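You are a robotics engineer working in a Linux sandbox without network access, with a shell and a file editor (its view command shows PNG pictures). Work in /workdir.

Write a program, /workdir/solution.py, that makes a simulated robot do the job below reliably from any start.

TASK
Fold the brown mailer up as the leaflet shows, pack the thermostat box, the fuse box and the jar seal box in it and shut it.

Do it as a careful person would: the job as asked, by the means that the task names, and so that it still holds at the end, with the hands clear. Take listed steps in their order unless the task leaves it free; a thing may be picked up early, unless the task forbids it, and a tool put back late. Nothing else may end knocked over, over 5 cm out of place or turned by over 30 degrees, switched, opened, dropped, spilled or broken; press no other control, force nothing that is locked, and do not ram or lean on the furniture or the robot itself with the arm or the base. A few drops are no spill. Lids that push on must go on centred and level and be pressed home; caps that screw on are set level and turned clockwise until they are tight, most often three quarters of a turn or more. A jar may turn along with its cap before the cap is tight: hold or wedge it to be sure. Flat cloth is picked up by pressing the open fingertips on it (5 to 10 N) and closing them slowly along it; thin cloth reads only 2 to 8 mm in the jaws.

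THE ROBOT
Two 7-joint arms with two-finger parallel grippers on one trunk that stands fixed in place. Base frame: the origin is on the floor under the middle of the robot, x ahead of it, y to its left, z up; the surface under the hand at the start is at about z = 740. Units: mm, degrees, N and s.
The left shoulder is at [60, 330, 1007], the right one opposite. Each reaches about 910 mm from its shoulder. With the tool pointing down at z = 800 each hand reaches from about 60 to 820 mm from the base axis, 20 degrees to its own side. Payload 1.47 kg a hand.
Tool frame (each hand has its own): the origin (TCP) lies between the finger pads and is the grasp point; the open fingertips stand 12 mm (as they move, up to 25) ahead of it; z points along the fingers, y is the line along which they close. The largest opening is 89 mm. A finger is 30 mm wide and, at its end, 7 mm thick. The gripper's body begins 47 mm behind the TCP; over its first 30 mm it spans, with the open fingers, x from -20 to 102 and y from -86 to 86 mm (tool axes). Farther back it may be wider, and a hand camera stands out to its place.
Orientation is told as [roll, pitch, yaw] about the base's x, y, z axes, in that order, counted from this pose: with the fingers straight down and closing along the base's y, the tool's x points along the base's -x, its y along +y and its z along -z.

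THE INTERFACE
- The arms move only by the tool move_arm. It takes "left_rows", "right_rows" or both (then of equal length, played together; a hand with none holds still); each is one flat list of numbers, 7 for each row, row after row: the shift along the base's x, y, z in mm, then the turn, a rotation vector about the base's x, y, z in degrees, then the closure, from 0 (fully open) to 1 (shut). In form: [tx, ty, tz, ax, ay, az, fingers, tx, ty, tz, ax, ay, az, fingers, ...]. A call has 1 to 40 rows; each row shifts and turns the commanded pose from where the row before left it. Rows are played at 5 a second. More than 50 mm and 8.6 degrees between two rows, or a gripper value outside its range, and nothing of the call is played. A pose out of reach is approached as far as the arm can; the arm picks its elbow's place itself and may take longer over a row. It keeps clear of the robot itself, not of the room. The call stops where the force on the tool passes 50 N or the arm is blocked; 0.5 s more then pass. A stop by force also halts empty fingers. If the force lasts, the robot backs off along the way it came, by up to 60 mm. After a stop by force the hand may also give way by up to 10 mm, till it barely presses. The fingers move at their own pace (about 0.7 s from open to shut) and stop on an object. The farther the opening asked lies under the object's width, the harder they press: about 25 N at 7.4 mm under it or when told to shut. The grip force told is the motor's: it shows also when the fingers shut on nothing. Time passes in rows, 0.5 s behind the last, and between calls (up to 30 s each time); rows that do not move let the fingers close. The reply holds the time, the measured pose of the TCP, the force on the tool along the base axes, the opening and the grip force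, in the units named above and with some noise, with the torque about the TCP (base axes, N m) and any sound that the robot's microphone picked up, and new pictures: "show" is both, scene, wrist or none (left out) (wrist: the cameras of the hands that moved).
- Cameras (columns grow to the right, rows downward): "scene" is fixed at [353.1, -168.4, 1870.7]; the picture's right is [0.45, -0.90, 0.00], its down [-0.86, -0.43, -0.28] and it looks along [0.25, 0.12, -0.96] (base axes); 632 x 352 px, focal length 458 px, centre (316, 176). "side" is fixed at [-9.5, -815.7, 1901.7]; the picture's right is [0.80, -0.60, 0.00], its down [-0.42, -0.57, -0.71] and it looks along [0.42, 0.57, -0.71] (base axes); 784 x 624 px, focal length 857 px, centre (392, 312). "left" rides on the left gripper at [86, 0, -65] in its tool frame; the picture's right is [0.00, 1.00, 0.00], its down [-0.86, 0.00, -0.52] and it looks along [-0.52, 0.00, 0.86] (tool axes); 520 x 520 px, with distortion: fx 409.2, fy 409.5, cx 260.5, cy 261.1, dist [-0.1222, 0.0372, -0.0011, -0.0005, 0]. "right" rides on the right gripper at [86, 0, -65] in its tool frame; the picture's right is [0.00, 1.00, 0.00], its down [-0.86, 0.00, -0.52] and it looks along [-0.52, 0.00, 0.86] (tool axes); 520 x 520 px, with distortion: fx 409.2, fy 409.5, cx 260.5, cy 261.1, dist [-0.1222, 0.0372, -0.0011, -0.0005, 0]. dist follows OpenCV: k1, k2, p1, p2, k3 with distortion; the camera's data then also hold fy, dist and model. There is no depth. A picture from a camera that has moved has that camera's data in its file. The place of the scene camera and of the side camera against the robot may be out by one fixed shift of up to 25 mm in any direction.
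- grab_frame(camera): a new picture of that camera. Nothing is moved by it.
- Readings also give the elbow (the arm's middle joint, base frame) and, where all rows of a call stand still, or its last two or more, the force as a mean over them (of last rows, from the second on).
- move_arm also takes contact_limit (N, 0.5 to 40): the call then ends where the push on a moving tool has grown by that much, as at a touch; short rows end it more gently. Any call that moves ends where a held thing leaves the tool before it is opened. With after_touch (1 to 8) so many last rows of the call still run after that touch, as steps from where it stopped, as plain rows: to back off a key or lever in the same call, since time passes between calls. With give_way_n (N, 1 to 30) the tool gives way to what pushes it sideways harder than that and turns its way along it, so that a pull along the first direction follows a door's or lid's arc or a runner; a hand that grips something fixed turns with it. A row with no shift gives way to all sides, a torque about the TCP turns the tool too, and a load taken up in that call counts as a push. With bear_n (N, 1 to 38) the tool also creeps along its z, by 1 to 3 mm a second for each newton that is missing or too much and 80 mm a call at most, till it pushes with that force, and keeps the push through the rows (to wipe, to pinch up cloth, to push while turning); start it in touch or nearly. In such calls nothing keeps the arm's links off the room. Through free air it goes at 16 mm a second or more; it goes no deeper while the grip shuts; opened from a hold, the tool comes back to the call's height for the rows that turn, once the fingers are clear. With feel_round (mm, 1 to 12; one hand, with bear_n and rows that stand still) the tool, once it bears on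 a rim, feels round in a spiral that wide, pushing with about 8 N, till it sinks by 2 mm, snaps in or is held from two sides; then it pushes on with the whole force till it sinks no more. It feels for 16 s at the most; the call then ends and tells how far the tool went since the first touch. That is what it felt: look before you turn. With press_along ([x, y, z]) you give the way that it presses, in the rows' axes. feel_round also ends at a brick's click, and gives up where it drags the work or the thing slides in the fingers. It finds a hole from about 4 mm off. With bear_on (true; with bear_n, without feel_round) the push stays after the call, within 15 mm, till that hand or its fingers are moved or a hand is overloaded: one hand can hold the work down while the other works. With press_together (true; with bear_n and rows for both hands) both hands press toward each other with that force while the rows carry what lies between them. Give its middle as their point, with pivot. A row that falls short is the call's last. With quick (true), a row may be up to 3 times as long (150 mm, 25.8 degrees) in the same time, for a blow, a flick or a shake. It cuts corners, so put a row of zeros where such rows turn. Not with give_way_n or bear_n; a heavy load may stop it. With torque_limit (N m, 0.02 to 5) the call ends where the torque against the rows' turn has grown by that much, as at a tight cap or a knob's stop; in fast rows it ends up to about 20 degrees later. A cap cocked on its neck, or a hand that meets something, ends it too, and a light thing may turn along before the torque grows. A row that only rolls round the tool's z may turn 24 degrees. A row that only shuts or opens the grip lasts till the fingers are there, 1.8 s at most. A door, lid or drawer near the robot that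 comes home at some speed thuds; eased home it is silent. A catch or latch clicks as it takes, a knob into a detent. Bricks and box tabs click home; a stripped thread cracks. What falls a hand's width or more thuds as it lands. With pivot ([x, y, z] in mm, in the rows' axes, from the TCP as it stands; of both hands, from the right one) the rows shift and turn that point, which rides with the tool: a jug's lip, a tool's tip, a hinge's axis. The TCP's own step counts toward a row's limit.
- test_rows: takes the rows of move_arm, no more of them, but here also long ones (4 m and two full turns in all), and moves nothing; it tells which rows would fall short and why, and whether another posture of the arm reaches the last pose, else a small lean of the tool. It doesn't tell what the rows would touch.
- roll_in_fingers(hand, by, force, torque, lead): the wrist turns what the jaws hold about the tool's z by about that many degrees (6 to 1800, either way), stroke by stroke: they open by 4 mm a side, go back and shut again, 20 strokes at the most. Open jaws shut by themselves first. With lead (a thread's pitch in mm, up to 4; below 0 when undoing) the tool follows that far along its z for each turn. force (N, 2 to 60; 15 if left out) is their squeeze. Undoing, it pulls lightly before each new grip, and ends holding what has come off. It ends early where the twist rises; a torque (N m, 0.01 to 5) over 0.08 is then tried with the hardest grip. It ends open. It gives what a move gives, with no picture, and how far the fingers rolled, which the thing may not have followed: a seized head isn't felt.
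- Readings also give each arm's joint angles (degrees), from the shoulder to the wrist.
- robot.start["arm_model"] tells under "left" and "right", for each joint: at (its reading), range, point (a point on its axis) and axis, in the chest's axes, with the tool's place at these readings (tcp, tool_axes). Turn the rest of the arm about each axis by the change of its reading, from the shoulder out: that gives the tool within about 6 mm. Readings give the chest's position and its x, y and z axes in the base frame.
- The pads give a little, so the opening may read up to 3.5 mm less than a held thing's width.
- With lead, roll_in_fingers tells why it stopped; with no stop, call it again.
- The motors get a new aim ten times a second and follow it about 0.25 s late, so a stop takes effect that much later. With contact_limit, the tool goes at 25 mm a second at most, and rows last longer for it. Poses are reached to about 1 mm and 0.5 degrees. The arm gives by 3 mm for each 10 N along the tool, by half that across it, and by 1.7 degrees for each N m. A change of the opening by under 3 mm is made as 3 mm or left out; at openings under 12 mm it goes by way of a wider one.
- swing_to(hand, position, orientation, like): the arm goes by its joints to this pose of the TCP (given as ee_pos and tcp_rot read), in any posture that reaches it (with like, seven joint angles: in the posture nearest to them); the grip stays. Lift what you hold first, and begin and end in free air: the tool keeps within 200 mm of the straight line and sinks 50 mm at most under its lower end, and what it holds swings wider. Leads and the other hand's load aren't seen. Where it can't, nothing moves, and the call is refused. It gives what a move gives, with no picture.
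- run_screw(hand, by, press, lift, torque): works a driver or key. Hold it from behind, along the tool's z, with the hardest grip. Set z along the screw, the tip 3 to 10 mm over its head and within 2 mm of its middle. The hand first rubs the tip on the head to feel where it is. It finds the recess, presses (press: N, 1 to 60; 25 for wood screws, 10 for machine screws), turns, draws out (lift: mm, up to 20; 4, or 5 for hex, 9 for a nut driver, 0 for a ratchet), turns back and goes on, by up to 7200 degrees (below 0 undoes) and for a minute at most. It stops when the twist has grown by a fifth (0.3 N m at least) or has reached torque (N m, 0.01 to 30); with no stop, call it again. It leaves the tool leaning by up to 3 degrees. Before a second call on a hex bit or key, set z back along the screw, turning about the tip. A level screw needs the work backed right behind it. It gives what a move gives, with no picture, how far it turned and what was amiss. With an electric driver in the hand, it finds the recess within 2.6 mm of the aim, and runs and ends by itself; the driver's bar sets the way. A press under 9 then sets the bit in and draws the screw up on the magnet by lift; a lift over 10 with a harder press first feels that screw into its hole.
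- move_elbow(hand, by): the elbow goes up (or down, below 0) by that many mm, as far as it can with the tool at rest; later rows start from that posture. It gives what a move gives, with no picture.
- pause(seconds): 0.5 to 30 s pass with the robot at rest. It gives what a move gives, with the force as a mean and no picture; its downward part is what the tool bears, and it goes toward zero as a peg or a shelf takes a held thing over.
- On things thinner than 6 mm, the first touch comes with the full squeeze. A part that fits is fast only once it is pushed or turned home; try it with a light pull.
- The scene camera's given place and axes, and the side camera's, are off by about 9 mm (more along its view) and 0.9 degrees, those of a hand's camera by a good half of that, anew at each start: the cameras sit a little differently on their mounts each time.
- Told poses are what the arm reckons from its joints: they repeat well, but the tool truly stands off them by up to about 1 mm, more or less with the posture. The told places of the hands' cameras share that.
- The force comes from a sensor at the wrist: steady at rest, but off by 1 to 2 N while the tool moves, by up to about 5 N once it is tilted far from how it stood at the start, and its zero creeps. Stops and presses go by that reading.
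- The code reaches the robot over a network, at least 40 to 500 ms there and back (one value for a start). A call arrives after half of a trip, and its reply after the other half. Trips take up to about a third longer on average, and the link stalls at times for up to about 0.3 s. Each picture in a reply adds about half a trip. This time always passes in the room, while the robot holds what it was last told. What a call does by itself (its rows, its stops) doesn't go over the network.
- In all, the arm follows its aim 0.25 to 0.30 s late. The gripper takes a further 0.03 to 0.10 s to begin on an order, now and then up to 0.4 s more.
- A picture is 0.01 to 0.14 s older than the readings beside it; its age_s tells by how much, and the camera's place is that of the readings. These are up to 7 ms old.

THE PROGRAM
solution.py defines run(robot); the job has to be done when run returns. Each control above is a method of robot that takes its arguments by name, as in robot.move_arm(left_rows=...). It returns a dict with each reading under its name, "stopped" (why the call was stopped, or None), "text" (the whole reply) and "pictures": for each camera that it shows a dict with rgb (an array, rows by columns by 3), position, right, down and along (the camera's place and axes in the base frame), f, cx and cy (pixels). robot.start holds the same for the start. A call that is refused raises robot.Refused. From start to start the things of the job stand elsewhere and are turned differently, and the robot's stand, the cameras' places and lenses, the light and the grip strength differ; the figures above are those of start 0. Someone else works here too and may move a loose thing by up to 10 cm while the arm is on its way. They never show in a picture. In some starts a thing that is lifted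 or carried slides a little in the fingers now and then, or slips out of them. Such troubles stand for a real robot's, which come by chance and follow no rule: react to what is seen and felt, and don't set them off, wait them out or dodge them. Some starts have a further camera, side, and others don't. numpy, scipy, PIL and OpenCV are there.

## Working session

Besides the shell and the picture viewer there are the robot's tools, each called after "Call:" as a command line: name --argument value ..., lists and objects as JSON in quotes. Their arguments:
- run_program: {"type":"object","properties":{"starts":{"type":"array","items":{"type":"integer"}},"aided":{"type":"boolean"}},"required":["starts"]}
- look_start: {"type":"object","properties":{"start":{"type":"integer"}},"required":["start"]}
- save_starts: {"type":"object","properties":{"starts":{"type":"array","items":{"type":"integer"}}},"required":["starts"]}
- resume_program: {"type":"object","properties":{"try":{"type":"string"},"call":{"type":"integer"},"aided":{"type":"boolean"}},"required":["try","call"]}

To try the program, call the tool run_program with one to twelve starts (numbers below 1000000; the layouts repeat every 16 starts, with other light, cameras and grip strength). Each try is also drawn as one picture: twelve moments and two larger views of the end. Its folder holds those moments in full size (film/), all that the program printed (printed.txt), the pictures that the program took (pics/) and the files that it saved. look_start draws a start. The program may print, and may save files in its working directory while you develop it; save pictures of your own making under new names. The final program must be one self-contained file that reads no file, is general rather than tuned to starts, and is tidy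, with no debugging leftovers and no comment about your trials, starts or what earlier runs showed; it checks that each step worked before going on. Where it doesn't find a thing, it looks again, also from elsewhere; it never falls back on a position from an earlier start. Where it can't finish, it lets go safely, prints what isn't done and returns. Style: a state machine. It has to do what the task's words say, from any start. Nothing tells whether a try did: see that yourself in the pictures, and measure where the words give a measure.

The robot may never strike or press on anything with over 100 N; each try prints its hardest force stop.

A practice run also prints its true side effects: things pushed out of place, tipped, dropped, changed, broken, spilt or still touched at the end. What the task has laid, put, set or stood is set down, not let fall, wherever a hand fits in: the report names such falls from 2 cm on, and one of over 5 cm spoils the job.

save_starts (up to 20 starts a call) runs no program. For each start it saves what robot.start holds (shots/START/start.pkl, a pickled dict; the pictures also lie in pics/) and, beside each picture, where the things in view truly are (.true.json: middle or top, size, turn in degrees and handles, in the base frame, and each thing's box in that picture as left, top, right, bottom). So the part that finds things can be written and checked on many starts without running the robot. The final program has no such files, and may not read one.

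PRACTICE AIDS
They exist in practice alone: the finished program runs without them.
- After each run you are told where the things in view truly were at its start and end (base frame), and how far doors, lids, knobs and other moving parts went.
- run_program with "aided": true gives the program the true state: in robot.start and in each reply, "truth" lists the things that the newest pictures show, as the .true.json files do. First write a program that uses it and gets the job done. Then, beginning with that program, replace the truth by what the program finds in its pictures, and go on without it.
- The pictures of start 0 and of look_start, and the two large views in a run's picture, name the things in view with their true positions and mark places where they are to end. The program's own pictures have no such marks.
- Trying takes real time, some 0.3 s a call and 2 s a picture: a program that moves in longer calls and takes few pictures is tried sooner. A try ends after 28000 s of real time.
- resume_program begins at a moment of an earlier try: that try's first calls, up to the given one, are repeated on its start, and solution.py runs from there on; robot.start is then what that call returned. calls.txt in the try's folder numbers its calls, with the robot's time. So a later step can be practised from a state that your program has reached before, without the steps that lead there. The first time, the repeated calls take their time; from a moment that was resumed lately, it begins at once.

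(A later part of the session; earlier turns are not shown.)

Call:
run_program --starts '[321,322,325,331,332,333,334,335]'

```text
start 321: the program ran to its end; ended at 876 s after 428 calls; force stops 0; side effects: none; picture: runs/109_start321/film.png
truly, at the start (base frame, mm): brown mailer middle [603.0, 178.0, 741.0], turned -85.0 degrees; thermostat box middle [866.0, -160.0, 758.0], turned -98.0 degrees; brown mailer inside top [607.0, 178.0, 743.0], turned -85.0 degrees; fuse box middle [787.0, -149.0, 758.0], turned -98.0 degrees; jar seal box middle [708.0, -138.0, 758.0], turned -98.0 degrees; brown mailer front wall middle [526.0, 172.0, 741.0], turned to 0.0 degrees (shut 90.0, open 0.0); brown mailer right front ear middle [536.0, 61.0, 741.0], turned to -0.0 degrees (shut 90.0, open 0.0); brown mailer left front ear middle [518.0, 282.0, 741.0], turned to -0.0 degrees (shut 90.0, open 0.0); brown mailer right outer wall middle [613.0, 56.0, 741.0], turned to -0.0 degrees (shut 90.0, open 0.0); brown mailer left outer wall middle [594.0, 300.0, 741.0], turned to -0.0 degrees (shut 90.0, open 0.0); brown mailer right wall top middle [616.0, 23.0, 741.0], turned to -0.0 degrees (shut 90.0, open 0.0); brown mailer left wall top middle [591.0, 332.0, 741.0], turned to -0.0 degrees (shut 90.0, open 0.0); brown mailer back wall middle [681.0, 184.0, 741.0], turned to -0.0 degrees (shut 90.0, open 0.0); brown mailer right inner wall middle [618.0, -8.0, 741.0], turned to -0.0 degrees (shut 90.0, open 0.0); brown mailer left inner wall middle [588.0, 363.0, 741.0], turned to -0.0 degrees (shut 90.0, open 0.0); brown mailer right back ear middle [688.0, 73.0, 741.0], turned to 0.0 degrees (shut 90.0, open 0.0)
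truly, at the end (base frame, mm): brown mailer middle [572.0, 112.0, 741.0], turned -87.0 degrees; thermostat box middle [575.0, 118.0, 751.0], turned -177.0 degrees; brown mailer inside top [576.0, 112.0, 743.0], turned -87.0 degrees; fuse box middle [572.0, 160.0, 751.0], turned -177.0 degrees; jar seal box middle [577.0, 71.0, 751.0], turned -177.0 degrees; brown mailer right wall top middle [576.0, 22.0, 799.0], turned to 92.7 degrees (shut 90.0, open 0.0); brown mailer left wall top middle [568.0, 202.0, 799.0], turned to 92.6 degrees (shut 90.0, open 0.0); brown mailer right front ear middle [548.0, 20.0, 769.0], turned to 89.4 degrees (shut 90.0, open 0.0); brown mailer right outer wall middle [576.0, 18.0, 771.0], turned to 89.5 degrees (shut 90.0, open 0.0); brown mailer right lid wing middle [577.0, 29.0, 776.0], turned to 88.9 degrees (shut 90.0, open 0.0); brown mailer left outer wall middle [568.0, 205.0, 771.0], turned to 89.5 degrees (shut 90.0, open 0.0); brown mailer right inner wall middle [576.0, 25.0, 771.0], turned to 86.6 degrees (shut 90.0, open 0.0); brown mailer left lid wing middle [569.0, 194.0, 776.0], turned to 88.9 degrees (shut 90.0, open 0.0); brown mailer left inner wall middle [568.0, 198.0, 771.0], turned to 86.6 degrees (shut 90.0, open 0.0); brown mailer left front ear middle [540.0, 200.0, 769.0], turned to 89.4 degrees (shut 90.0, open 0.0); brown mailer left back ear middle [595.0, 203.0, 769.0], turned to 89.4 degrees (shut 90.0, open 0.0)
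truly, parts that move: brown mailer front wall turns from 90 (shut) to 0 (open) degrees: 0 at the start, 0 to 147.5 on the way, 89.1 at the end; brown mailer right front ear turns from 90 (shut) to 0 (open) degrees: -0 at the start, -29.2 to 160 on the way, 89.4 at the end; brown mailer left front ear turns from 90 (shut) to 0 (open) degrees: -0 at the start, -29.2 to 156.6 on the way, 89.4 at the end; brown mailer right outer wall turns from 90 (shut) to 0 (open) degrees: -0 at the start, -5.6 to 90.4 on the way, 89.5 at the end; brown mailer left outer wall turns from 90 (shut) to 0 (open) degrees: -0 at the start, -0 to 90.4 on the way, 89.5 at the end; brown mailer right wall top turns from 90 (shut) to 0 (open) degrees: -0 at the start, -0.1 to 98.8 on the way, 92.7 at the end; brown mailer left wall top turns from 90 (shut) to 0 (open) degrees: -0 at the start, -0 to 98.2 on the way, 92.6 at the end; brown mailer back wall turns from 90 (shut) to 0 (open) degrees: -0 at the start, -0 to 94.3 on the way, 91.3 at the end
The mailer is folded, packed and shut.

start 322: the program ran to its end; ended at 875 s after 395 calls; force stops 0; side effects: none; picture: runs/109_start322/film.png
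truly, at the start (base frame, mm): brown mailer middle [636.0, 218.0, 741.0], turned -104.0 degrees; thermostat box middle [735.0, -251.0, 758.0], turned 173.0 degrees; brown mailer inside top [640.0, 217.0, 743.0], turned -104.0 degrees; fuse box middle [745.0, -171.0, 758.0], turned 173.0 degrees; jar seal box middle [754.0, -92.0, 758.0], turned 173.0 degrees; brown mailer right front ear middle [535.0, 128.0, 741.0], turned to -0.0 degrees (shut 90.0, open 0.0); brown mailer front wall middle [560.0, 236.0, 741.0], turned to 0.0 degrees (shut 90.0, open 0.0); brown mailer right outer wall middle [607.0, 99.0, 741.0], turned to -0.0 degrees (shut 90.0, open 0.0); brown mailer right wall top middle [599.0, 67.0, 741.0], turned to -0.0 degrees (shut 90.0, open 0.0); brown mailer right inner wall middle [591.0, 37.0, 741.0], turned to -0.0 degrees (shut 90.0, open 0.0); brown mailer left front ear middle [588.0, 344.0, 741.0], turned to -0.0 degrees (shut 90.0, open 0.0); brown mailer right back ear middle [684.0, 92.0, 741.0], turned to 0.0 degrees (shut 90.0, open 0.0); brown mailer back wall middle [712.0, 199.0, 741.0], turned to -0.0 degrees (shut 90.0, open 0.0); brown mailer left outer wall middle [665.0, 337.0, 741.0], turned to -0.0 degrees (shut 90.0, open 0.0); brown mailer left wall top middle [672.0, 368.0, 741.0], turned to -0.0 degrees (shut 90.0, open 0.0); brown mailer left back ear middle [736.0, 308.0, 741.0], turned to 0.0 degrees (shut 90.0, open 0.0)
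truly, at the end (base frame, mm): brown mailer middle [569.0, 115.0, 741.0], turned -88.0 degrees; thermostat box middle [572.0, 115.0, 751.0], turned -178.0 degrees; brown mailer inside top [573.0, 115.0, 743.0], turned -88.0 degrees; fuse box middle [570.0, 160.0, 751.0], turned -178.0 degrees; jar seal box middle [572.0, 74.0, 751.0], turned -180.0 degrees; brown mailer left wall top middle [566.0, 205.0, 799.0], turned to 92.7 degrees (shut 90.0, open 0.0); brown mailer right wall top middle [572.0, 25.0, 799.0], turned to 92.8 degrees (shut 90.0, open 0.0); brown mailer right front ear middle [543.0, 24.0, 769.0], turned to 89.4 degrees (shut 90.0, open 0.0); brown mailer left outer wall middle [566.0, 208.0, 771.0], turned to 89.5 degrees (shut 90.0, open 0.0); brown mailer left lid wing middle [567.0, 197.0, 776.0], turned to 89.8 degrees (shut 90.0, open 0.0); brown mailer right outer wall middle [572.0, 21.0, 771.0], turned to 89.5 degrees (shut 90.0, open 0.0); brown mailer right lid wing middle [573.0, 32.0, 776.0], turned to 88.9 degrees (shut 90.0, open 0.0); brown mailer left inner wall middle [566.0, 201.0, 771.0], turned to 86.6 degrees (shut 90.0, open 0.0); brown mailer left front ear middle [538.0, 204.0, 769.0], turned to 89.4 degrees (shut 90.0, open 0.0); brown mailer right inner wall middle [571.0, 28.0, 771.0], turned to 86.5 degrees (shut 90.0, open 0.0); brown mailer left back ear middle [593.0, 206.0, 769.0], turned to 89.4 degrees (shut 90.0, open 0.0)
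truly, parts that move: brown mailer right front ear turns from 90 (shut) to 0 (open) degrees: -0 at the start, -29.4 to 156.5 on the way, 89.4 at the end; brown mailer front wall turns from 90 (shut) to 0 (open) degrees: 0 at the start, 0 to 147.6 on the way, 89.1 at the end; brown mailer right outer wall turns from 90 (shut) to 0 (open) degrees: -0 at the start, -3.5 to 90.4 on the way, 89.5 at the end; brown mailer right wall top turns from 90 (shut) to 0 (open) degrees: -0 at the start, -0.1 to 98.8 on the way, 92.8 at the end; brown mailer right inner wall turns from 90 (shut) to 0 (open) degrees: -0 at the start, -0 to 107 on the way, 86.5 at the end; brown mailer left front ear turns from 90 (shut) to 0 (open) degrees: -0 at the start, -29.4 to 154.2 on the way, 89.4 at the end; brown mailer right back ear turns from 90 (shut) to 0 (open) degrees: 0 at the start, -50.3 to 146.9 on the way, 89.4 at the end; brown mailer back wall turns from 90 (shut) to 0 (open) degrees: -0 at the start, -0 to 93 on the way, 91.3 at the end
The mailer is folded, packed and shut.

start 325: the program ran to its end; ended at 1144 s after 488 calls; force stops 0; side effects: none; picture: runs/109_start325/film.png
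truly, at the start (base frame, mm): brown mailer middle [600.0, 156.0, 741.0], turned -92.0 degrees; thermostat box middle [747.0, -276.0, 758.0], turned -133.0 degrees; brown mailer inside top [604.0, 156.0, 743.0], turned -92.0 degrees; fuse box middle [688.0, -221.0, 758.0], turned -133.0 degrees; jar seal box middle [629.0, -167.0, 758.0], turned -133.0 degrees; brown mailer front wall middle [523.0, 160.0, 741.0], turned to 0.0 degrees (shut 90.0, open 0.0); brown mailer right front ear middle [520.0, 48.0, 741.0], turned to -0.0 degrees (shut 90.0, open 0.0); spares order board middle [684.0, -218.0, 745.0], turned -133.0 degrees; blue plug middle [630.0, -489.0, 746.0], turned 90.0 degrees; brown mailer left front ear middle [529.0, 271.0, 741.0], turned to -0.0 degrees (shut 90.0, open 0.0); brown mailer right outer wall middle [595.0, 34.0, 741.0], turned to -0.0 degrees (shut 90.0, open 0.0); blue plug middle [630.0, -531.0, 746.0], turned 90.0 degrees; brown mailer left outer wall middle [605.0, 279.0, 741.0], turned to -0.0 degrees (shut 90.0, open 0.0); brown mailer right wall top middle [594.0, 2.0, 741.0], turned to -0.0 degrees (shut 90.0, open 0.0); blue lead middle [719.0, -511.0, 743.0]; brown mailer left wall top middle [607.0, 311.0, 741.0], turned to -0.0 degrees (shut 90.0, open 0.0)
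truly, at the end (base frame, mm): brown mailer middle [570.0, 111.0, 741.0], turned -86.0 degrees; thermostat box middle [573.0, 116.0, 751.0], turned -176.0 degrees; brown mailer inside top [574.0, 111.0, 743.0], turned -86.0 degrees; fuse box middle [570.0, 160.0, 751.0], turned -177.0 degrees; jar seal box middle [576.0, 68.0, 751.0], turned -176.0 degrees; brown mailer right wall top middle [577.0, 21.0, 799.0], turned to 92.8 degrees (shut 90.0, open 0.0); brown mailer left wall top middle [563.0, 201.0, 799.0], turned to 92.5 degrees (shut 90.0, open 0.0); brown mailer right front ear middle [549.0, 19.0, 769.0], turned to 89.4 degrees (shut 90.0, open 0.0); brown mailer right outer wall middle [577.0, 18.0, 771.0], turned to 89.5 degrees (shut 90.0, open 0.0); brown mailer right lid wing middle [578.0, 29.0, 776.0], turned to 88.9 degrees (shut 90.0, open 0.0); brown mailer left outer wall middle [563.0, 204.0, 771.0], turned to 89.5 degrees (shut 90.0, open 0.0); brown mailer left lid wing middle [565.0, 193.0, 776.0], turned to 88.9 degrees (shut 90.0, open 0.0); brown mailer right inner wall middle [577.0, 25.0, 771.0], turned to 86.5 degrees (shut 90.0, open 0.0); brown mailer left inner wall middle [564.0, 197.0, 771.0], turned to 86.7 degrees (shut 90.0, open 0.0); brown mailer left front ear middle [535.0, 199.0, 769.0], turned to 89.4 degrees (shut 90.0, open 0.0); brown mailer left back ear middle [591.0, 203.0, 769.0], turned to 89.4 degrees (shut 90.0, open 0.0)
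truly, parts that move: brown mailer front wall turns from 90 (shut) to 0 (open) degrees: 0 at the start, 0 to 148.4 on the way, 89.1 at the end; brown mailer right front ear turns from 90 (shut) to 0 (open) degrees: -0 at the start, -32.9 to 157.5 on the way, 89.4 at the end; brown mailer left front ear turns from 90 (shut) to 0 (open) degrees: -0 at the start, -32.9 to 154.9 on the way, 89.4 at the end; brown mailer right outer wall turns from 90 (shut) to 0 (open) degrees: -0 at the start, -8.9 to 90.5 on the way, 89.5 at the end; brown mailer left outer wall turns from 90 (shut) to 0 (open) degrees: -0 at the start, -0 to 90.4 on the way, 89.5 at the end; brown mailer right wall top turns from 90 (shut) to 0 (open) degrees: -0 at the start, -0.3 to 98.9 on the way, 92.8 at the end; brown mailer left wall top turns from 90 (shut) to 0 (open) degrees: -0 at the start, -0 to 98.7 on the way, 92.5 at the end; brown mailer back wall turns from 90 (shut) to 0 (open) degrees: -0 at the start, -0 to 99.6 on the way, 91.3 at the end
back wall: the back wall has sprung back
pack: the fuse box is not between the fingers
The mailer is folded, packed and shut.

start 331: the program ran to its end; ended at 988 s after 472 calls; force stops 0; side effects: none; picture: runs/109_start331/film.png
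truly, at the start (base frame, mm): brown mailer middle [570.0, 276.0, 741.0], turned -52.0 degrees; thermostat box middle [720.0, -125.0, 758.0], turned -104.0 degrees; brown mailer inside top [573.0, 278.0, 743.0], turned -52.0 degrees; fuse box middle [643.0, -105.0, 758.0], turned -104.0 degrees; jar seal box middle [565.0, -86.0, 758.0], turned -104.0 degrees; brown mailer front wall middle [509.0, 228.0, 741.0], turned to 0.0 degrees (shut 90.0, open 0.0); brown mailer left front ear middle [441.0, 315.0, 741.0], turned to -0.0 degrees (shut 90.0, open 0.0); yellow plug middle [580.0, -516.0, 746.0], turned 90.0 degrees; yellow plug middle [580.0, -474.0, 746.0], turned 90.0 degrees; brown mailer right front ear middle [580.0, 141.0, 741.0], turned to -0.0 degrees (shut 90.0, open 0.0); blue plug middle [580.0, -431.0, 746.0], turned 90.0 degrees; brown mailer left outer wall middle [494.0, 372.0, 741.0], turned to -0.0 degrees (shut 90.0, open 0.0); brown mailer left wall top middle [474.0, 397.0, 741.0], turned to -0.0 degrees (shut 90.0, open 0.0); blue plug middle [580.0, -389.0, 746.0], turned 90.0 degrees; brown mailer left inner wall middle [454.0, 422.0, 741.0], turned to -0.0 degrees (shut 90.0, open 0.0); brown mailer right outer wall middle [647.0, 180.0, 741.0], turned to -0.0 degrees (shut 90.0, open 0.0)
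truly, at the end (base frame, mm): brown mailer middle [571.0, 128.0, 741.0], turned -88.0 degrees; thermostat box middle [574.0, 132.0, 751.0], turned -177.0 degrees; brown mailer inside top [575.0, 128.0, 743.0], turned -88.0 degrees; fuse box middle [570.0, 177.0, 751.0], turned -179.0 degrees; jar seal box middle [574.0, 82.0, 751.0], turned -178.0 degrees; brown mailer right wall top middle [575.0, 37.0, 799.0], turned to 92.6 degrees (shut 90.0, open 0.0); brown mailer left wall top middle [567.0, 218.0, 799.0], turned to 92.1 degrees (shut 90.0, open 0.0); brown mailer right front ear middle [547.0, 36.0, 769.0], turned to 89.4 degrees (shut 90.0, open 0.0); brown mailer right outer wall middle [575.0, 34.0, 771.0], turned to 89.5 degrees (shut 90.0, open 0.0); brown mailer left outer wall middle [567.0, 221.0, 771.0], turned to 89.5 degrees (shut 90.0, open 0.0); brown mailer right lid wing middle [576.0, 45.0, 776.0], turned to 88.9 degrees (shut 90.0, open 0.0); brown mailer left lid wing middle [569.0, 210.0, 776.0], turned to 89.8 degrees (shut 90.0, open 0.0); brown mailer right inner wall middle [574.0, 41.0, 771.0], turned to 86.6 degrees (shut 90.0, open 0.0); brown mailer left inner wall middle [567.0, 214.0, 771.0], turned to 87.1 degrees (shut 90.0, open 0.0); brown mailer left front ear middle [539.0, 217.0, 769.0], turned to 89.4 degrees (shut 90.0, open 0.0); brown mailer left back ear middle [594.0, 219.0, 769.0], turned to 89.4 degrees (shut 90.0, open 0.0)
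truly, parts that move: brown mailer front wall turns from 90 (shut) to 0 (open) degrees: 0 at the start, 0 to 149.4 on the way, 89.1 at the end; brown mailer left front ear turns from 90 (shut) to 0 (open) degrees: -0 at the start, -36.8 to 155.6 on the way, 89.4 at the end; brown mailer right front ear turns from 90 (shut) to 0 (open) degrees: -0 at the start, -36.8 to 157.1 on the way, 89.4 at the end; brown mailer left outer wall turns from 90 (shut) to 0 (open) degrees: -0 at the start, -0 to 90.4 on the way, 89.5 at the end; brown mailer left wall top turns from 90 (shut) to 0 (open) degrees: -0 at the start, -0.1 to 97.7 on the way, 92.1 at the end; brown mailer left inner wall turns from 90 (shut) to 0 (open) degrees: -0 at the start, -0 to 109.8 on the way, 87.1 at the end; brown mailer right outer wall turns from 90 (shut) to 0 (open) degrees: -0 at the start, -5.6 to 90.4 on the way, 89.5 at the end; brown mailer left back ear turns from 90 (shut) to 0 (open) degrees: 0 at the start, -76.8 to 151.5 on the way, 89.4 at the end
shut: the lid does not go down
The mailer is folded, packed and shut.

start 332: the program ran to its end; ended at 946 s after 414 calls; force stops 0; side effects: none; picture: runs/109_start332/film.png
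truly, at the start (base frame, mm): brown mailer middle [536.0, 132.0, 741.0], turned -89.0 degrees; thermostat box middle [552.0, -220.0, 758.0], turned 2.0 degrees; brown mailer inside top [540.0, 132.0, 743.0], turned -89.0 degrees; fuse box middle [554.0, -300.0, 758.0], turned 2.0 degrees; jar seal box middle [556.0, -380.0, 758.0], turned 2.0 degrees; spares order board middle [554.0, -305.0, 745.0], turned 2.0 degrees; blue plug middle [580.0, -539.0, 746.0], turned 90.0 degrees; brown mailer front wall middle [458.0, 131.0, 741.0], turned to -0.0 degrees (shut 90.0, open 0.0); brown mailer right front ear middle [461.0, 20.0, 741.0], turned to -0.0 degrees (shut 90.0, open 0.0); blue plug middle [580.0, -581.0, 746.0], turned 90.0 degrees; blue lead middle [669.0, -561.0, 743.0]; brown mailer right outer wall middle [538.0, 10.0, 741.0], turned to -0.0 degrees (shut 90.0, open 0.0); brown mailer right wall top middle [539.0, -22.0, 741.0], turned to -0.0 degrees (shut 90.0, open 0.0); brown mailer left front ear middle [457.0, 242.0, 741.0], turned to -0.0 degrees (shut 90.0, open 0.0); brown mailer right inner wall middle [539.0, -54.0, 741.0], turned to 0.0 degrees (shut 90.0, open 0.0); yellow plug middle [580.0, -624.0, 746.0], turned 90.0 degrees
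truly, at the end (base frame, mm): brown mailer middle [568.0, 113.0, 741.0], turned -86.0 degrees; thermostat box middle [571.0, 119.0, 751.0], turned 4.0 degrees; brown mailer inside top [572.0, 113.0, 743.0], turned -86.0 degrees; fuse box middle [568.0, 163.0, 751.0], turned 4.0 degrees; jar seal box middle [574.0, 70.0, 751.0], turned 4.0 degrees; brown mailer right wall top middle [575.0, 23.0, 799.0], turned to 92.8 degrees (shut 90.0, open 0.0); brown mailer left wall top middle [562.0, 203.0, 799.0], turned to 92.6 degrees (shut 90.0, open 0.0); brown mailer right front ear middle [546.0, 21.0, 769.0], turned to 89.4 degrees (shut 90.0, open 0.0); brown mailer right outer wall middle [575.0, 20.0, 771.0], turned to 89.5 degrees (shut 90.0, open 0.0); brown mailer right lid wing middle [575.0, 31.0, 776.0], turned to 88.9 degrees (shut 90.0, open 0.0); brown mailer left outer wall middle [562.0, 206.0, 771.0], turned to 89.5 degrees (shut 90.0, open 0.0); brown mailer right inner wall middle [574.0, 27.0, 771.0], turned to 86.5 degrees (shut 90.0, open 0.0); brown mailer left lid wing middle [564.0, 195.0, 776.0], turned to 88.9 degrees (shut 90.0, open 0.0); brown mailer left inner wall middle [562.0, 199.0, 771.0], turned to 86.6 degrees (shut 90.0, open 0.0); brown mailer left front ear middle [534.0, 201.0, 769.0], turned to 89.4 degrees (shut 90.0, open 0.0); brown mailer left back ear middle [589.0, 205.0, 769.0], turned to 89.4 degrees (shut 90.0, open 0.0)
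truly, parts that move: brown mailer front wall turns from 90 (shut) to 0 (open) degrees: -0 at the start, -0 to 149 on the way, 89.1 at the end; brown mailer right front ear turns from 90 (shut) to 0 (open) degrees: -0 at the start, -35.2 to 154.4 on the way, 89.4 at the end; brown mailer right outer wall turns from 90 (shut) to 0 (open) degrees: -0 at the start, -0 to 90.4 on the way, 89.5 at the end; brown mailer right wall top turns from 90 (shut) to 0 (open) degrees: -0 at the start, -0.1 to 99.1 on the way, 92.8 at the end; brown mailer left front ear turns from 90 (shut) to 0 (open) degrees: -0 at the start, -35.2 to 156.6 on the way, 89.4 at the end; brown mailer right inner wall turns from 90 (shut) to 0 (open) degrees: 0 at the start, 0 to 110.6 on the way, 86.5 at the end; brown mailer left outer wall turns from 90 (shut) to 0 (open) degrees: -0 at the start, -0 to 90.4 on the way, 89.5 at the end; brown mailer left wall top turns from 90 (shut) to 0 (open) degrees: -0 at the start, -0 to 98.1 on the way, 92.6 at the end
The mailer is folded, packed and shut.

start 333: the program ran to its end; ended at 946 s after 378 calls; force stops 1, the hardest at 50 N; side effects: none; picture: runs/109_start333/film.png
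truly, at the start (base frame, mm): brown mailer middle [655.0, 239.0, 741.0], turned -91.0 degrees; thermostat box middle [724.0, -70.0, 758.0], turned -7.0 degrees; brown mailer inside top [659.0, 239.0, 743.0], turned -91.0 degrees; fuse box middle [715.0, -149.0, 758.0], turned -7.0 degrees; jar seal box middle [706.0, -229.0, 758.0], turned -7.0 degrees; brown mailer right front ear middle [575.0, 130.0, 741.0], turned to -0.0 degrees (shut 90.0, open 0.0); brown mailer front wall middle [577.0, 241.0, 741.0], turned to 0.0 degrees (shut 90.0, open 0.0); yellow plug middle [680.0, -566.0, 746.0], turned 90.0 degrees; brown mailer left front ear middle [581.0, 352.0, 741.0], turned to -0.0 degrees (shut 90.0, open 0.0); brown mailer right outer wall middle [652.0, 117.0, 741.0], turned to -0.0 degrees (shut 90.0, open 0.0); yellow plug middle [680.0, -524.0, 746.0], turned 90.0 degrees; brown mailer right wall top middle [651.0, 85.0, 741.0], turned to -0.0 degrees (shut 90.0, open 0.0); brown mailer right inner wall middle [650.0, 53.0, 741.0], turned to -0.0 degrees (shut 90.0, open 0.0); blue plug middle [680.0, -481.0, 746.0], turned 90.0 degrees; machine base middle [751.0, -750.0, 763.0], turned -90.0 degrees; brown mailer left outer wall middle [658.0, 362.0, 741.0], turned to -0.0 degrees (shut 90.0, open 0.0)
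truly, at the end (base frame, mm): brown mailer middle [588.0, 221.0, 741.0], turned -73.0 degrees; thermostat box middle [724.0, -70.0, 758.0], turned -7.0 degrees; brown mailer inside top [592.0, 222.0, 743.0], turned -73.0 degrees; fuse box middle [715.0, -149.0, 758.0], turned -7.0 degrees; jar seal box middle [706.0, -229.0, 758.0], turned -7.0 degrees; brown mailer left lid wing middle [613.0, 335.0, 847.0], turned to -18.2 degrees (shut 90.0, open 0.0); brown mailer left wall top middle [562.0, 308.0, 799.0], turned to 94.0 degrees (shut 90.0, open 0.0); brown mailer left front ear middle [535.0, 300.0, 769.0], turned to 89.4 degrees (shut 90.0, open 0.0); brown mailer left outer wall middle [561.0, 311.0, 771.0], turned to 89.5 degrees (shut 90.0, open 0.0); brown mailer left inner wall middle [563.0, 304.0, 771.0], turned to 85.3 degrees (shut 90.0, open 0.0); yellow plug middle [680.0, -524.0, 746.0], turned 90.0 degrees; brown mailer left back ear middle [589.0, 316.0, 769.0], turned to 89.4 degrees (shut 90.0, open 0.0); yellow plug middle [680.0, -566.0, 746.0], turned 90.0 degrees; blue plug middle [680.0, -481.0, 746.0], turned 90.0 degrees; blue plug middle [680.0, -439.0, 746.0], turned 90.0 degrees; brown mailer tuck flap middle [636.0, 236.0, 920.0], turned to -0.0 degrees (shut 90.0, open 0.0)
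truly, parts that move: brown mailer right front ear turns from 90 (shut) to 0 (open) degrees: -0 at the start, -22.3 to 124.7 on the way, 65.6 at the end; brown mailer front wall turns from 90 (shut) to 0 (open) degrees: 0 at the start, 0 to 144.7 on the way, 89.5 at the end; brown mailer left front ear turns from 90 (shut) to 0 (open) degrees: -0 at the start, -22.3 to 156.4 on the way, 89.4 at the end; brown mailer right outer wall turns from 90 (shut) to 0 (open) degrees: -0 at the start, -3.5 to 9.6 on the way, 0.6 at the end; brown mailer right wall top turns from 90 (shut) to 0 (open) degrees: -0 at the start, -0.1 to 32.7 on the way, 28.1 at the end; brown mailer right inner wall turns from 90 (shut) to 0 (open) degrees: -0 at the start, -0.6 to 11.2 on the way, 1.7 at the end; brown mailer left outer wall turns from 90 (shut) to 0 (open) degrees: -0 at the start, -0.7 to 90.4 on the way, 89.5 at the end; brown mailer left wall top turns from 90 (shut) to 0 (open) degrees: -0 at the start, -0 to 98.4 on the way, 94 at the end
front wall: the right hand stopped: stopped in row 3 (left hand): the force on the tool passed its limit at 50 N (the readings are from after the stop); the commanded pose is now the measured one
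right side: the inner wall does not lie against the outer one
right side: the inner wall does not lie against the outer one
right side: the inner wall does not lie against the outer one
right side: the inner wall does not lie against the outer one
right side: the inner wall does not lie against the outer one
Not done: right side and the steps after it.

start 334: the program ran to its end; ended at 1119 s after 489 calls; force stops 0; side effects: none; picture: runs/109_start334/film.png
truly, at the start (base frame, mm): brown mailer middle [555.0, 188.0, 741.0], turned -104.0 degrees; thermostat box middle [668.0, -215.0, 758.0], turned -140.0 degrees; brown mailer inside top [559.0, 187.0, 743.0], turned -104.0 degrees; fuse box middle [617.0, -154.0, 758.0], turned -140.0 degrees; jar seal box middle [565.0, -93.0, 758.0], turned -140.0 degrees; brown mailer right front ear middle [454.0, 99.0, 741.0], turned to -0.0 degrees (shut 90.0, open 0.0); brown mailer front wall middle [480.0, 207.0, 741.0], turned to 0.0 degrees (shut 90.0, open 0.0); brown mailer right outer wall middle [525.0, 69.0, 741.0], turned to -0.0 degrees (shut 90.0, open 0.0); brown mailer right wall top middle [517.0, 38.0, 741.0], turned to -0.0 degrees (shut 90.0, open 0.0); brown mailer right inner wall middle [510.0, 7.0, 741.0], turned to -0.0 degrees (shut 90.0, open 0.0); brown mailer left front ear middle [508.0, 314.0, 741.0], turned to -0.0 degrees (shut 90.0, open 0.0); spares order board middle [614.0, -150.0, 745.0], turned -140.0 degrees; brown mailer right back ear middle [602.0, 61.0, 741.0], turned to 0.0 degrees (shut 90.0, open 0.0); brown mailer back wall middle [631.0, 169.0, 741.0], turned to -0.0 degrees (shut 90.0, open 0.0); brown mailer left outer wall middle [585.0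, 306.0, 741.0], turned to -0.0 degrees (shut 90.0, open 0.0); brown mailer left wall top middle [593.0, 338.0, 741.0], turned to -0.0 degrees (shut 90.0, open 0.0)
truly, at the end (base frame, mm): brown mailer middle [571.0, 134.0, 741.0], turned -87.0 degrees; thermostat box middle [574.0, 141.0, 751.0], turned -176.0 degrees; brown mailer inside top [575.0, 134.0, 743.0], turned -87.0 degrees; fuse box middle [571.0, 184.0, 751.0], turned -177.0 degrees; jar seal box middle [578.0, 92.0, 751.0], turned -177.0 degrees; brown mailer right wall top middle [576.0, 44.0, 799.0], turned to 92.8 degrees (shut 90.0, open 0.0); brown mailer left wall top middle [566.0, 224.0, 799.0], turned to 92.5 degrees (shut 90.0, open 0.0); brown mailer right front ear middle [548.0, 42.0, 769.0], turned to 89.4 degrees (shut 90.0, open 0.0); brown mailer right outer wall middle [576.0, 40.0, 771.0], turned to 89.5 degrees (shut 90.0, open 0.0); brown mailer right lid wing middle [577.0, 52.0, 776.0], turned to 89.7 degrees (shut 90.0, open 0.0); brown mailer right inner wall middle [576.0, 48.0, 771.0], turned to 86.5 degrees (shut 90.0, open 0.0); brown mailer left outer wall middle [565.0, 227.0, 771.0], turned to 89.5 degrees (shut 90.0, open 0.0); brown mailer left lid wing middle [567.0, 216.0, 776.0], turned to 88.9 degrees (shut 90.0, open 0.0); brown mailer left inner wall middle [566.0, 220.0, 771.0], turned to 86.7 degrees (shut 90.0, open 0.0); brown mailer left front ear middle [538.0, 222.0, 769.0], turned to 89.4 degrees (shut 90.0, open 0.0); brown mailer left back ear middle [593.0, 225.0, 769.0], turned to 89.4 degrees (shut 90.0, open 0.0)
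truly, parts that move: brown mailer right front ear turns from 90 (shut) to 0 (open) degrees: -0 at the start, -32.7 to 155.4 on the way, 89.4 at the end; brown mailer front wall turns from 90 (shut) to 0 (open) degrees: 0 at the start, 0 to 148.4 on the way, 89.1 at the end; brown mailer right outer wall turns from 90 (shut) to 0 (open) degrees: -0 at the start, -8.9 to 90.4 on the way, 89.5 at the end; brown mailer right wall top turns from 90 (shut) to 0 (open) degrees: -0 at the start, -0.2 to 98.9 on the way, 92.8 at the end; brown mailer right inner wall turns from 90 (shut) to 0 (open) degrees: -0 at the start, -0 to 109.4 on the way, 86.5 at the end; brown mailer left front ear turns from 90 (shut) to 0 (open) degrees: -0 at the start, -32.7 to 154 on the way, 89.4 at the end; brown mailer right back ear turns from 90 (shut) to 0 (open) degrees: 0 at the start, -53 to 149.2 on the way, 89.4 at the end; brown mailer back wall turns from 90 (shut) to 0 (open) degrees: -0 at the start, -0 to 99.7 on the way, 91.3 at the end
back wall: the back wall has sprung back
The mailer is folded, packed and shut.

start 335: the program ran to its end; ended at 977 s after 405 calls; force stops 0; side effects: none; picture: runs/109_start335/film.png
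truly, at the start (base frame, mm): brown mailer middle [599.0, 123.0, 741.0], turned -101.0 degrees; thermostat box middle [612.0, -210.0, 758.0], turned 39.0 degrees; brown mailer inside top [603.0, 122.0, 743.0], turned -101.0 degrees; fuse box middle [662.0, -273.0, 758.0], turned 39.0 degrees; jar seal box middle [713.0, -335.0, 758.0], turned 39.0 degrees; brown mailer right front ear middle [503.0, 28.0, 741.0], turned to -0.0 degrees (shut 90.0, open 0.0); brown mailer front wall middle [523.0, 137.0, 741.0], turned to 0.0 degrees (shut 90.0, open 0.0); brown mailer right outer wall middle [576.0, 2.0, 741.0], turned to -0.0 degrees (shut 90.0, open 0.0); brown mailer right wall top middle [570.0, -29.0, 741.0], turned to -0.0 degrees (shut 90.0, open 0.0); brown mailer left front ear middle [545.0, 246.0, 741.0], turned to -0.0 degrees (shut 90.0, open 0.0); brown mailer right inner wall middle [564.0, -60.0, 741.0], turned to -0.0 degrees (shut 90.0, open 0.0); yellow plug middle [630.0, -624.0, 746.0], turned 90.0 degrees; yellow plug middle [630.0, -666.0, 746.0], turned 90.0 degrees; blue plug middle [630.0, -581.0, 746.0], turned 90.0 degrees; blue plug middle [630.0, -539.0, 746.0], turned 90.0 degrees; brown mailer left outer wall middle [622.0, 243.0, 741.0], turned to -0.0 degrees (shut 90.0, open 0.0)
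truly, at the end (base frame, mm): brown mailer middle [569.0, 117.0, 741.0], turned -88.0 degrees; thermostat box middle [571.0, 118.0, 751.0], turned 2.0 degrees; brown mailer inside top [573.0, 117.0, 743.0], turned -88.0 degrees; fuse box middle [570.0, 163.0, 751.0], turned 3.0 degrees; jar seal box middle [572.0, 78.0, 751.0], turned 2.0 degrees; brown mailer right wall top middle [572.0, 27.0, 799.0], turned to 93.0 degrees (shut 90.0, open 0.0); brown mailer left wall top middle [566.0, 207.0, 799.0], turned to 92.8 degrees (shut 90.0, open 0.0); brown mailer right front ear middle [544.0, 26.0, 769.0], turned to 89.4 degrees (shut 90.0, open 0.0); brown mailer right outer wall middle [572.0, 24.0, 771.0], turned to 89.5 degrees (shut 90.0, open 0.0); brown mailer left outer wall middle [566.0, 211.0, 771.0], turned to 89.5 degrees (shut 90.0, open 0.0); brown mailer right lid wing middle [573.0, 35.0, 776.0], turned to 90.6 degrees (shut 90.0, open 0.0); brown mailer left lid wing middle [568.0, 200.0, 776.0], turned to 88.9 degrees (shut 90.0, open 0.0); brown mailer right inner wall middle [572.0, 31.0, 771.0], turned to 86.3 degrees (shut 90.0, open 0.0); brown mailer left inner wall middle [567.0, 203.0, 771.0], turned to 86.5 degrees (shut 90.0, open 0.0); brown mailer left front ear middle [538.0, 206.0, 769.0], turned to 89.4 degrees (shut 90.0, open 0.0); brown mailer left back ear middle [593.0, 208.0, 769.0], turned to 89.4 degrees (shut 90.0, open 0.0)
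truly, parts that move: brown mailer right front ear turns from 90 (shut) to 0 (open) degrees: -0 at the start, -37.9 to 158.4 on the way, 89.4 at the end; brown mailer front wall turns from 90 (shut) to 0 (open) degrees: 0 at the start, 0 to 149.7 on the way, 89.1 at the end; brown mailer right outer wall turns from 90 (shut) to 0 (open) degrees: -0 at the start, -1.4 to 90.4 on the way, 89.5 at the end; brown mailer right wall top turns from 90 (shut) to 0 (open) degrees: -0 at the start, -0.1 to 98.5 on the way, 93 at the end; brown mailer left front ear turns from 90 (shut) to 0 (open) degrees: -0 at the start, -37.9 to 155.4 on the way, 89.4 at the end; brown mailer right inner wall turns from 90 (shut) to 0 (open) degrees: -0 at the start, -0 to 110.6 on the way, 86.3 at the end; brown mailer left outer wall turns from 90 (shut) to 0 (open) degrees: -0 at the start, -0 to 90.4 on the way, 89.5 at the end; brown mailer back wall turns from 90 (shut) to 0 (open) degrees: -0 at the start, -0 to 92.9 on the way, 91.3 at the end
The mailer is folded, packed and shut.
```

```bash
cd /workdir; grep -v SWING runs/109_start333/full.txt | cut -c1-135 | head -90
```

```text
STATE survey t=0 #0 
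    calib [655.9 239.6  -1.1] err  0.00 
    edge 546.9 [ 717.4 -155.1  268.6  129.    83.6]
STATE slide_to_edge t=46 #18 
    see p9 sl [655.7 240.   -1. ] err  0.97 
    see p11 sl [612.5 212.8  10.8] err  0.94 
STATE front_wall t=77 #34 
    see p13 slr [613.1 212.6  10.9] err  0.92 
    see p16 sl [612.6 212.   11.2] err  0.93 
pin t=106 #49 l [32.8 34.3  3.6] F [ 1.4 -0.4 21.3] gap 0.0 g 19 
front 144 t=125 #53 r [-16.1 -24.4  28.7] F [-8.5 -2.4  5.8] gap 0.0 g 18 
front 148 t=127 #54 r [-13.7 -24.5  26.4] F [-10.3  -2.7   8.2] gap 0.0 g 18 
front wall: the right hand stopped: stopped in row 3 (left hand): the force on the tool passed its limit at 50 N (the readings are from
STATE front_wall t=152 #62 
    see p18 slr [626.1 217.5  15.6] err  0.89 F=80
STATE back_wall t=174 #70 
    see p21 sr [625.8 216.9  15.7] err  0.80 
pinch t=190 #76 r [-54.3 -30.3  30.4] F [-0.9 -0.4 -0.2] gap 2.7 g 21 
    see p23 sl [612.9 231.2  20.1] err  0.93 
tilted t=204 #84 l [131.7 129.4  44. ] F [ 1.  -0.1  1.1] gap 49.5 g 0 
level t=208 #86 r [-50.  -31.5  31.5] F [-0.6 -1.5 -0.4] gap 3.3 g 22 
pinch t=213 #88 l [131.6  89.2  10.7] F [-0.7 -3.   1.3] gap 3.3 g 4 
pin t=237 #100 r [   1.2 -186.5   11.9] F [-0.4 -0.5 22. ] gap 0.0 g 18 
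90 t=244 #101 l [47.7 95.  85.3] F [-1.4  0.5 -0.9] gap 6.3 g 7 
back t=248 #102 l [-17.6  89.4  54.4] F [-2.  -0.6 12.3] gap 3.3 g 22 
back t=250 #103 l [-19.7  88.8  51.8] F [-3.4 -1.2 15.7] gap 3.3 g 21 
back t=252 #104 l [-21.3  88.4  49.1] F [-4.1 -0.4 18.2] gap 2.7 g 21 
back t=254 #105 l [-22.9  88.2  46.9] F [-4.8  0.6 21.2] gap 3.3 g 20 
back t=256 #106 l [-24.3  88.   44.7] F [-4.9 -0.2 23.1] gap 3.3 g 21 
back t=257 #107 l [-25.5  87.8  42. ] F [-5.1  0.5 24.9] gap 3.3 g 22 
back t=259 #108 l [-27.9  87.8  37. ] F [-4.8 -0.1 21.5] gap 3.3 g 21 
back pressed t=259 #108 l [-27.9  87.8  37. ] F [-4.8 -0.1 21.5] gap 3.3 g 21 
    see p25 slr [606.6 232.5  23.2] err  0.84 B=91 wL=-21
STATE right_ears t=282 #119 
    see p28 sl [605.7 231.4  23. ] err  0.88 
pinch t=298 #125 l [-53.7  30.2  30.2] F [1.8 0.1 1.5] gap 2.7 g 21 
    see p30 sr [590.4 205.6   3.2] err  0.89 eRB=-30
   ear back [ 0.9 -1.   0.1]
   ear front [-0.1 -1.7 -0.4]
    see p32 sr [589.4 222.7   3.3] err  0.91 eRB=85
STATE left_ears t=342 #147 
    see p34 sr [588.1 221.1   4.4] err  0.89 
pinch t=362 #156 r [-50.2 -30.2  31. ] F [0.3 0.6 0.4] gap 2.7 g 21 
    see p36 sl [589.7 221.   14.8] err  0.89 eLB=-30
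   ear back [ 0.3  2.1 -1.3]
   ear front [-0.2  1.4  0.1]
    see p38 sl [589.5 221.2  14.9] err  0.92 eLB=85
STATE left_side t=410 #178 
    see p40 sl [589.5 221.2  14.9] err  0.93 
nudge t=420 #183 l [ 41.2  55.5 110.8] F [2.1 1.  3.9] gap 0.0 g 18 
nudged t=424 #185 l [ 98.7 158.6 109.6] F [0.2 0.5 2.1] gap 0.0 g 18 
tilted t=434 #187 l [ -1.5 239.   40.1] F [1.  0.3 1.1] gap 0.0 g 17 
level t=440 #189 r [-50.1 -31.4  31.5] F [1.  0.3 0.9] gap 2.7 g 21 
rolled t=456 #194 l [-0.8 89.2 31.8] F [0.3 1.4 7. ] gap 10.8 g 24 ['heard: click']
touched t=465 #199 l [-3.4 89.5 69.3] F [ 0.4 -0.2  0.7] gap 0.0 g 19 
pressed t=468 #200 l [-2.8 88.1 67.6] F [-5.2  0.2 26.3] gap 0.0 g 18 
    see p42 sl [589.6 220.1  15.2] err  0.95 LO=88 LT=94 LI=85
STATE right_side t=490 #209 
    see p44 sl [588.1 220.4  15.5] err  0.90 
pinch t=511 #218 l [-49.   30.   31.1] F [-0.3 -0.3  0.2] gap 2.7 g 21 
    see p46 sr [589.5 221.7  15.5] err  0.94 
tilted t=529 #225 r [  -1.3 -239.9   40.3] F [0.1 0.1 0.4] gap 0.0 g 19 
level t=534 #227 l [-50.7  28.8  31.8] F [-0.8  0.3  0.7] gap 2.7 g 20 
rolled t=550 #232 r [ -1.9 -90.8  34.4] F [-1.8 -1.1  6.4] gap 4.8 g 22 
right side: the inner wall does not lie against the outer one
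STATE right_side t=572 #239 
    see p48 slr [589.5 222.   15.4] err  0.90 RO=15 RT=0 RI=1
    see p51 sl [587.8 221.7  15.7] err  0.92 
pinch t=611 #254 l [-49.3  30.   30.8] F [-0.7 -0.   0.4] gap 2.7 g 21 
    see p53 sr [589.4 222.5  15.4] err  0.90 
tilted t=620 #259 r [  -1.4 -239.5   40.1] F [-0.1 -0.2  0.3] gap 0.0 g 19 
level t=625 #261 l [-51.5  28.8  30.9] F [-1.1  0.   0.2] gap 2.7 g 21 
rolled t=642 #266 r [ -1.6 -91.9  34.7] F [-1.5 -3.1  7.9] gap 4.5 g 22 
right side: the inner wall does not lie against the outer one
STATE right_side t=664 #273 
    see p55 slr [589.3 221.9  15.5] err  0.90 RO=15 RT=1 RI=1
    see p58 sl [587.5 221.6  15.9] err  0.91 
pinch t=702 #287 l [-49.2  30.   30.5] F [-0.9 -0.6  0.3] gap 2.7 g 21 
    see p60 sr [589.2 222.4  15.6] err  0.91 
tilted t=712 #292 r [  -2.  -240.3   39.6] F [ 0.1  0.1 -0.1] gap 0.0 g 19 
level t=716 #294 l [-50.6  29.1  31.4] F [-0.9  0.2 -0.1] gap 2.7 g 21 
rolled t=733 #299 r [ -1.8 -91.5  30.9] F [ 1.9 -1.7  2.6] gap 4.5 g 22 
right side: the inner wall does not lie against the outer one
STATE right_side t=754 #306 
    see p62 slr [589.6 222.5  15.9] err  0.89 RO=15 RT=1 RI=1
    see p65 sl [587.9 221.8  16.3] err  0.92 
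pinch t=794 #320 l [-48.7  30.3  31.5] F [-0.9 -0.4  0.6] gap 2.7 g 21 
    see p67 sr [589.7 223.1  16.1] err  0.91 
tilted t=803 #325 r [  -1.1 -239.3   40.1] F [0.1 0.3 0.1] gap 0.0 g 18 
level t=808 #327 l [-51.1  29.   32.2] F [-0.9 -0.1  0.2] gap 2.7 g 21 
```

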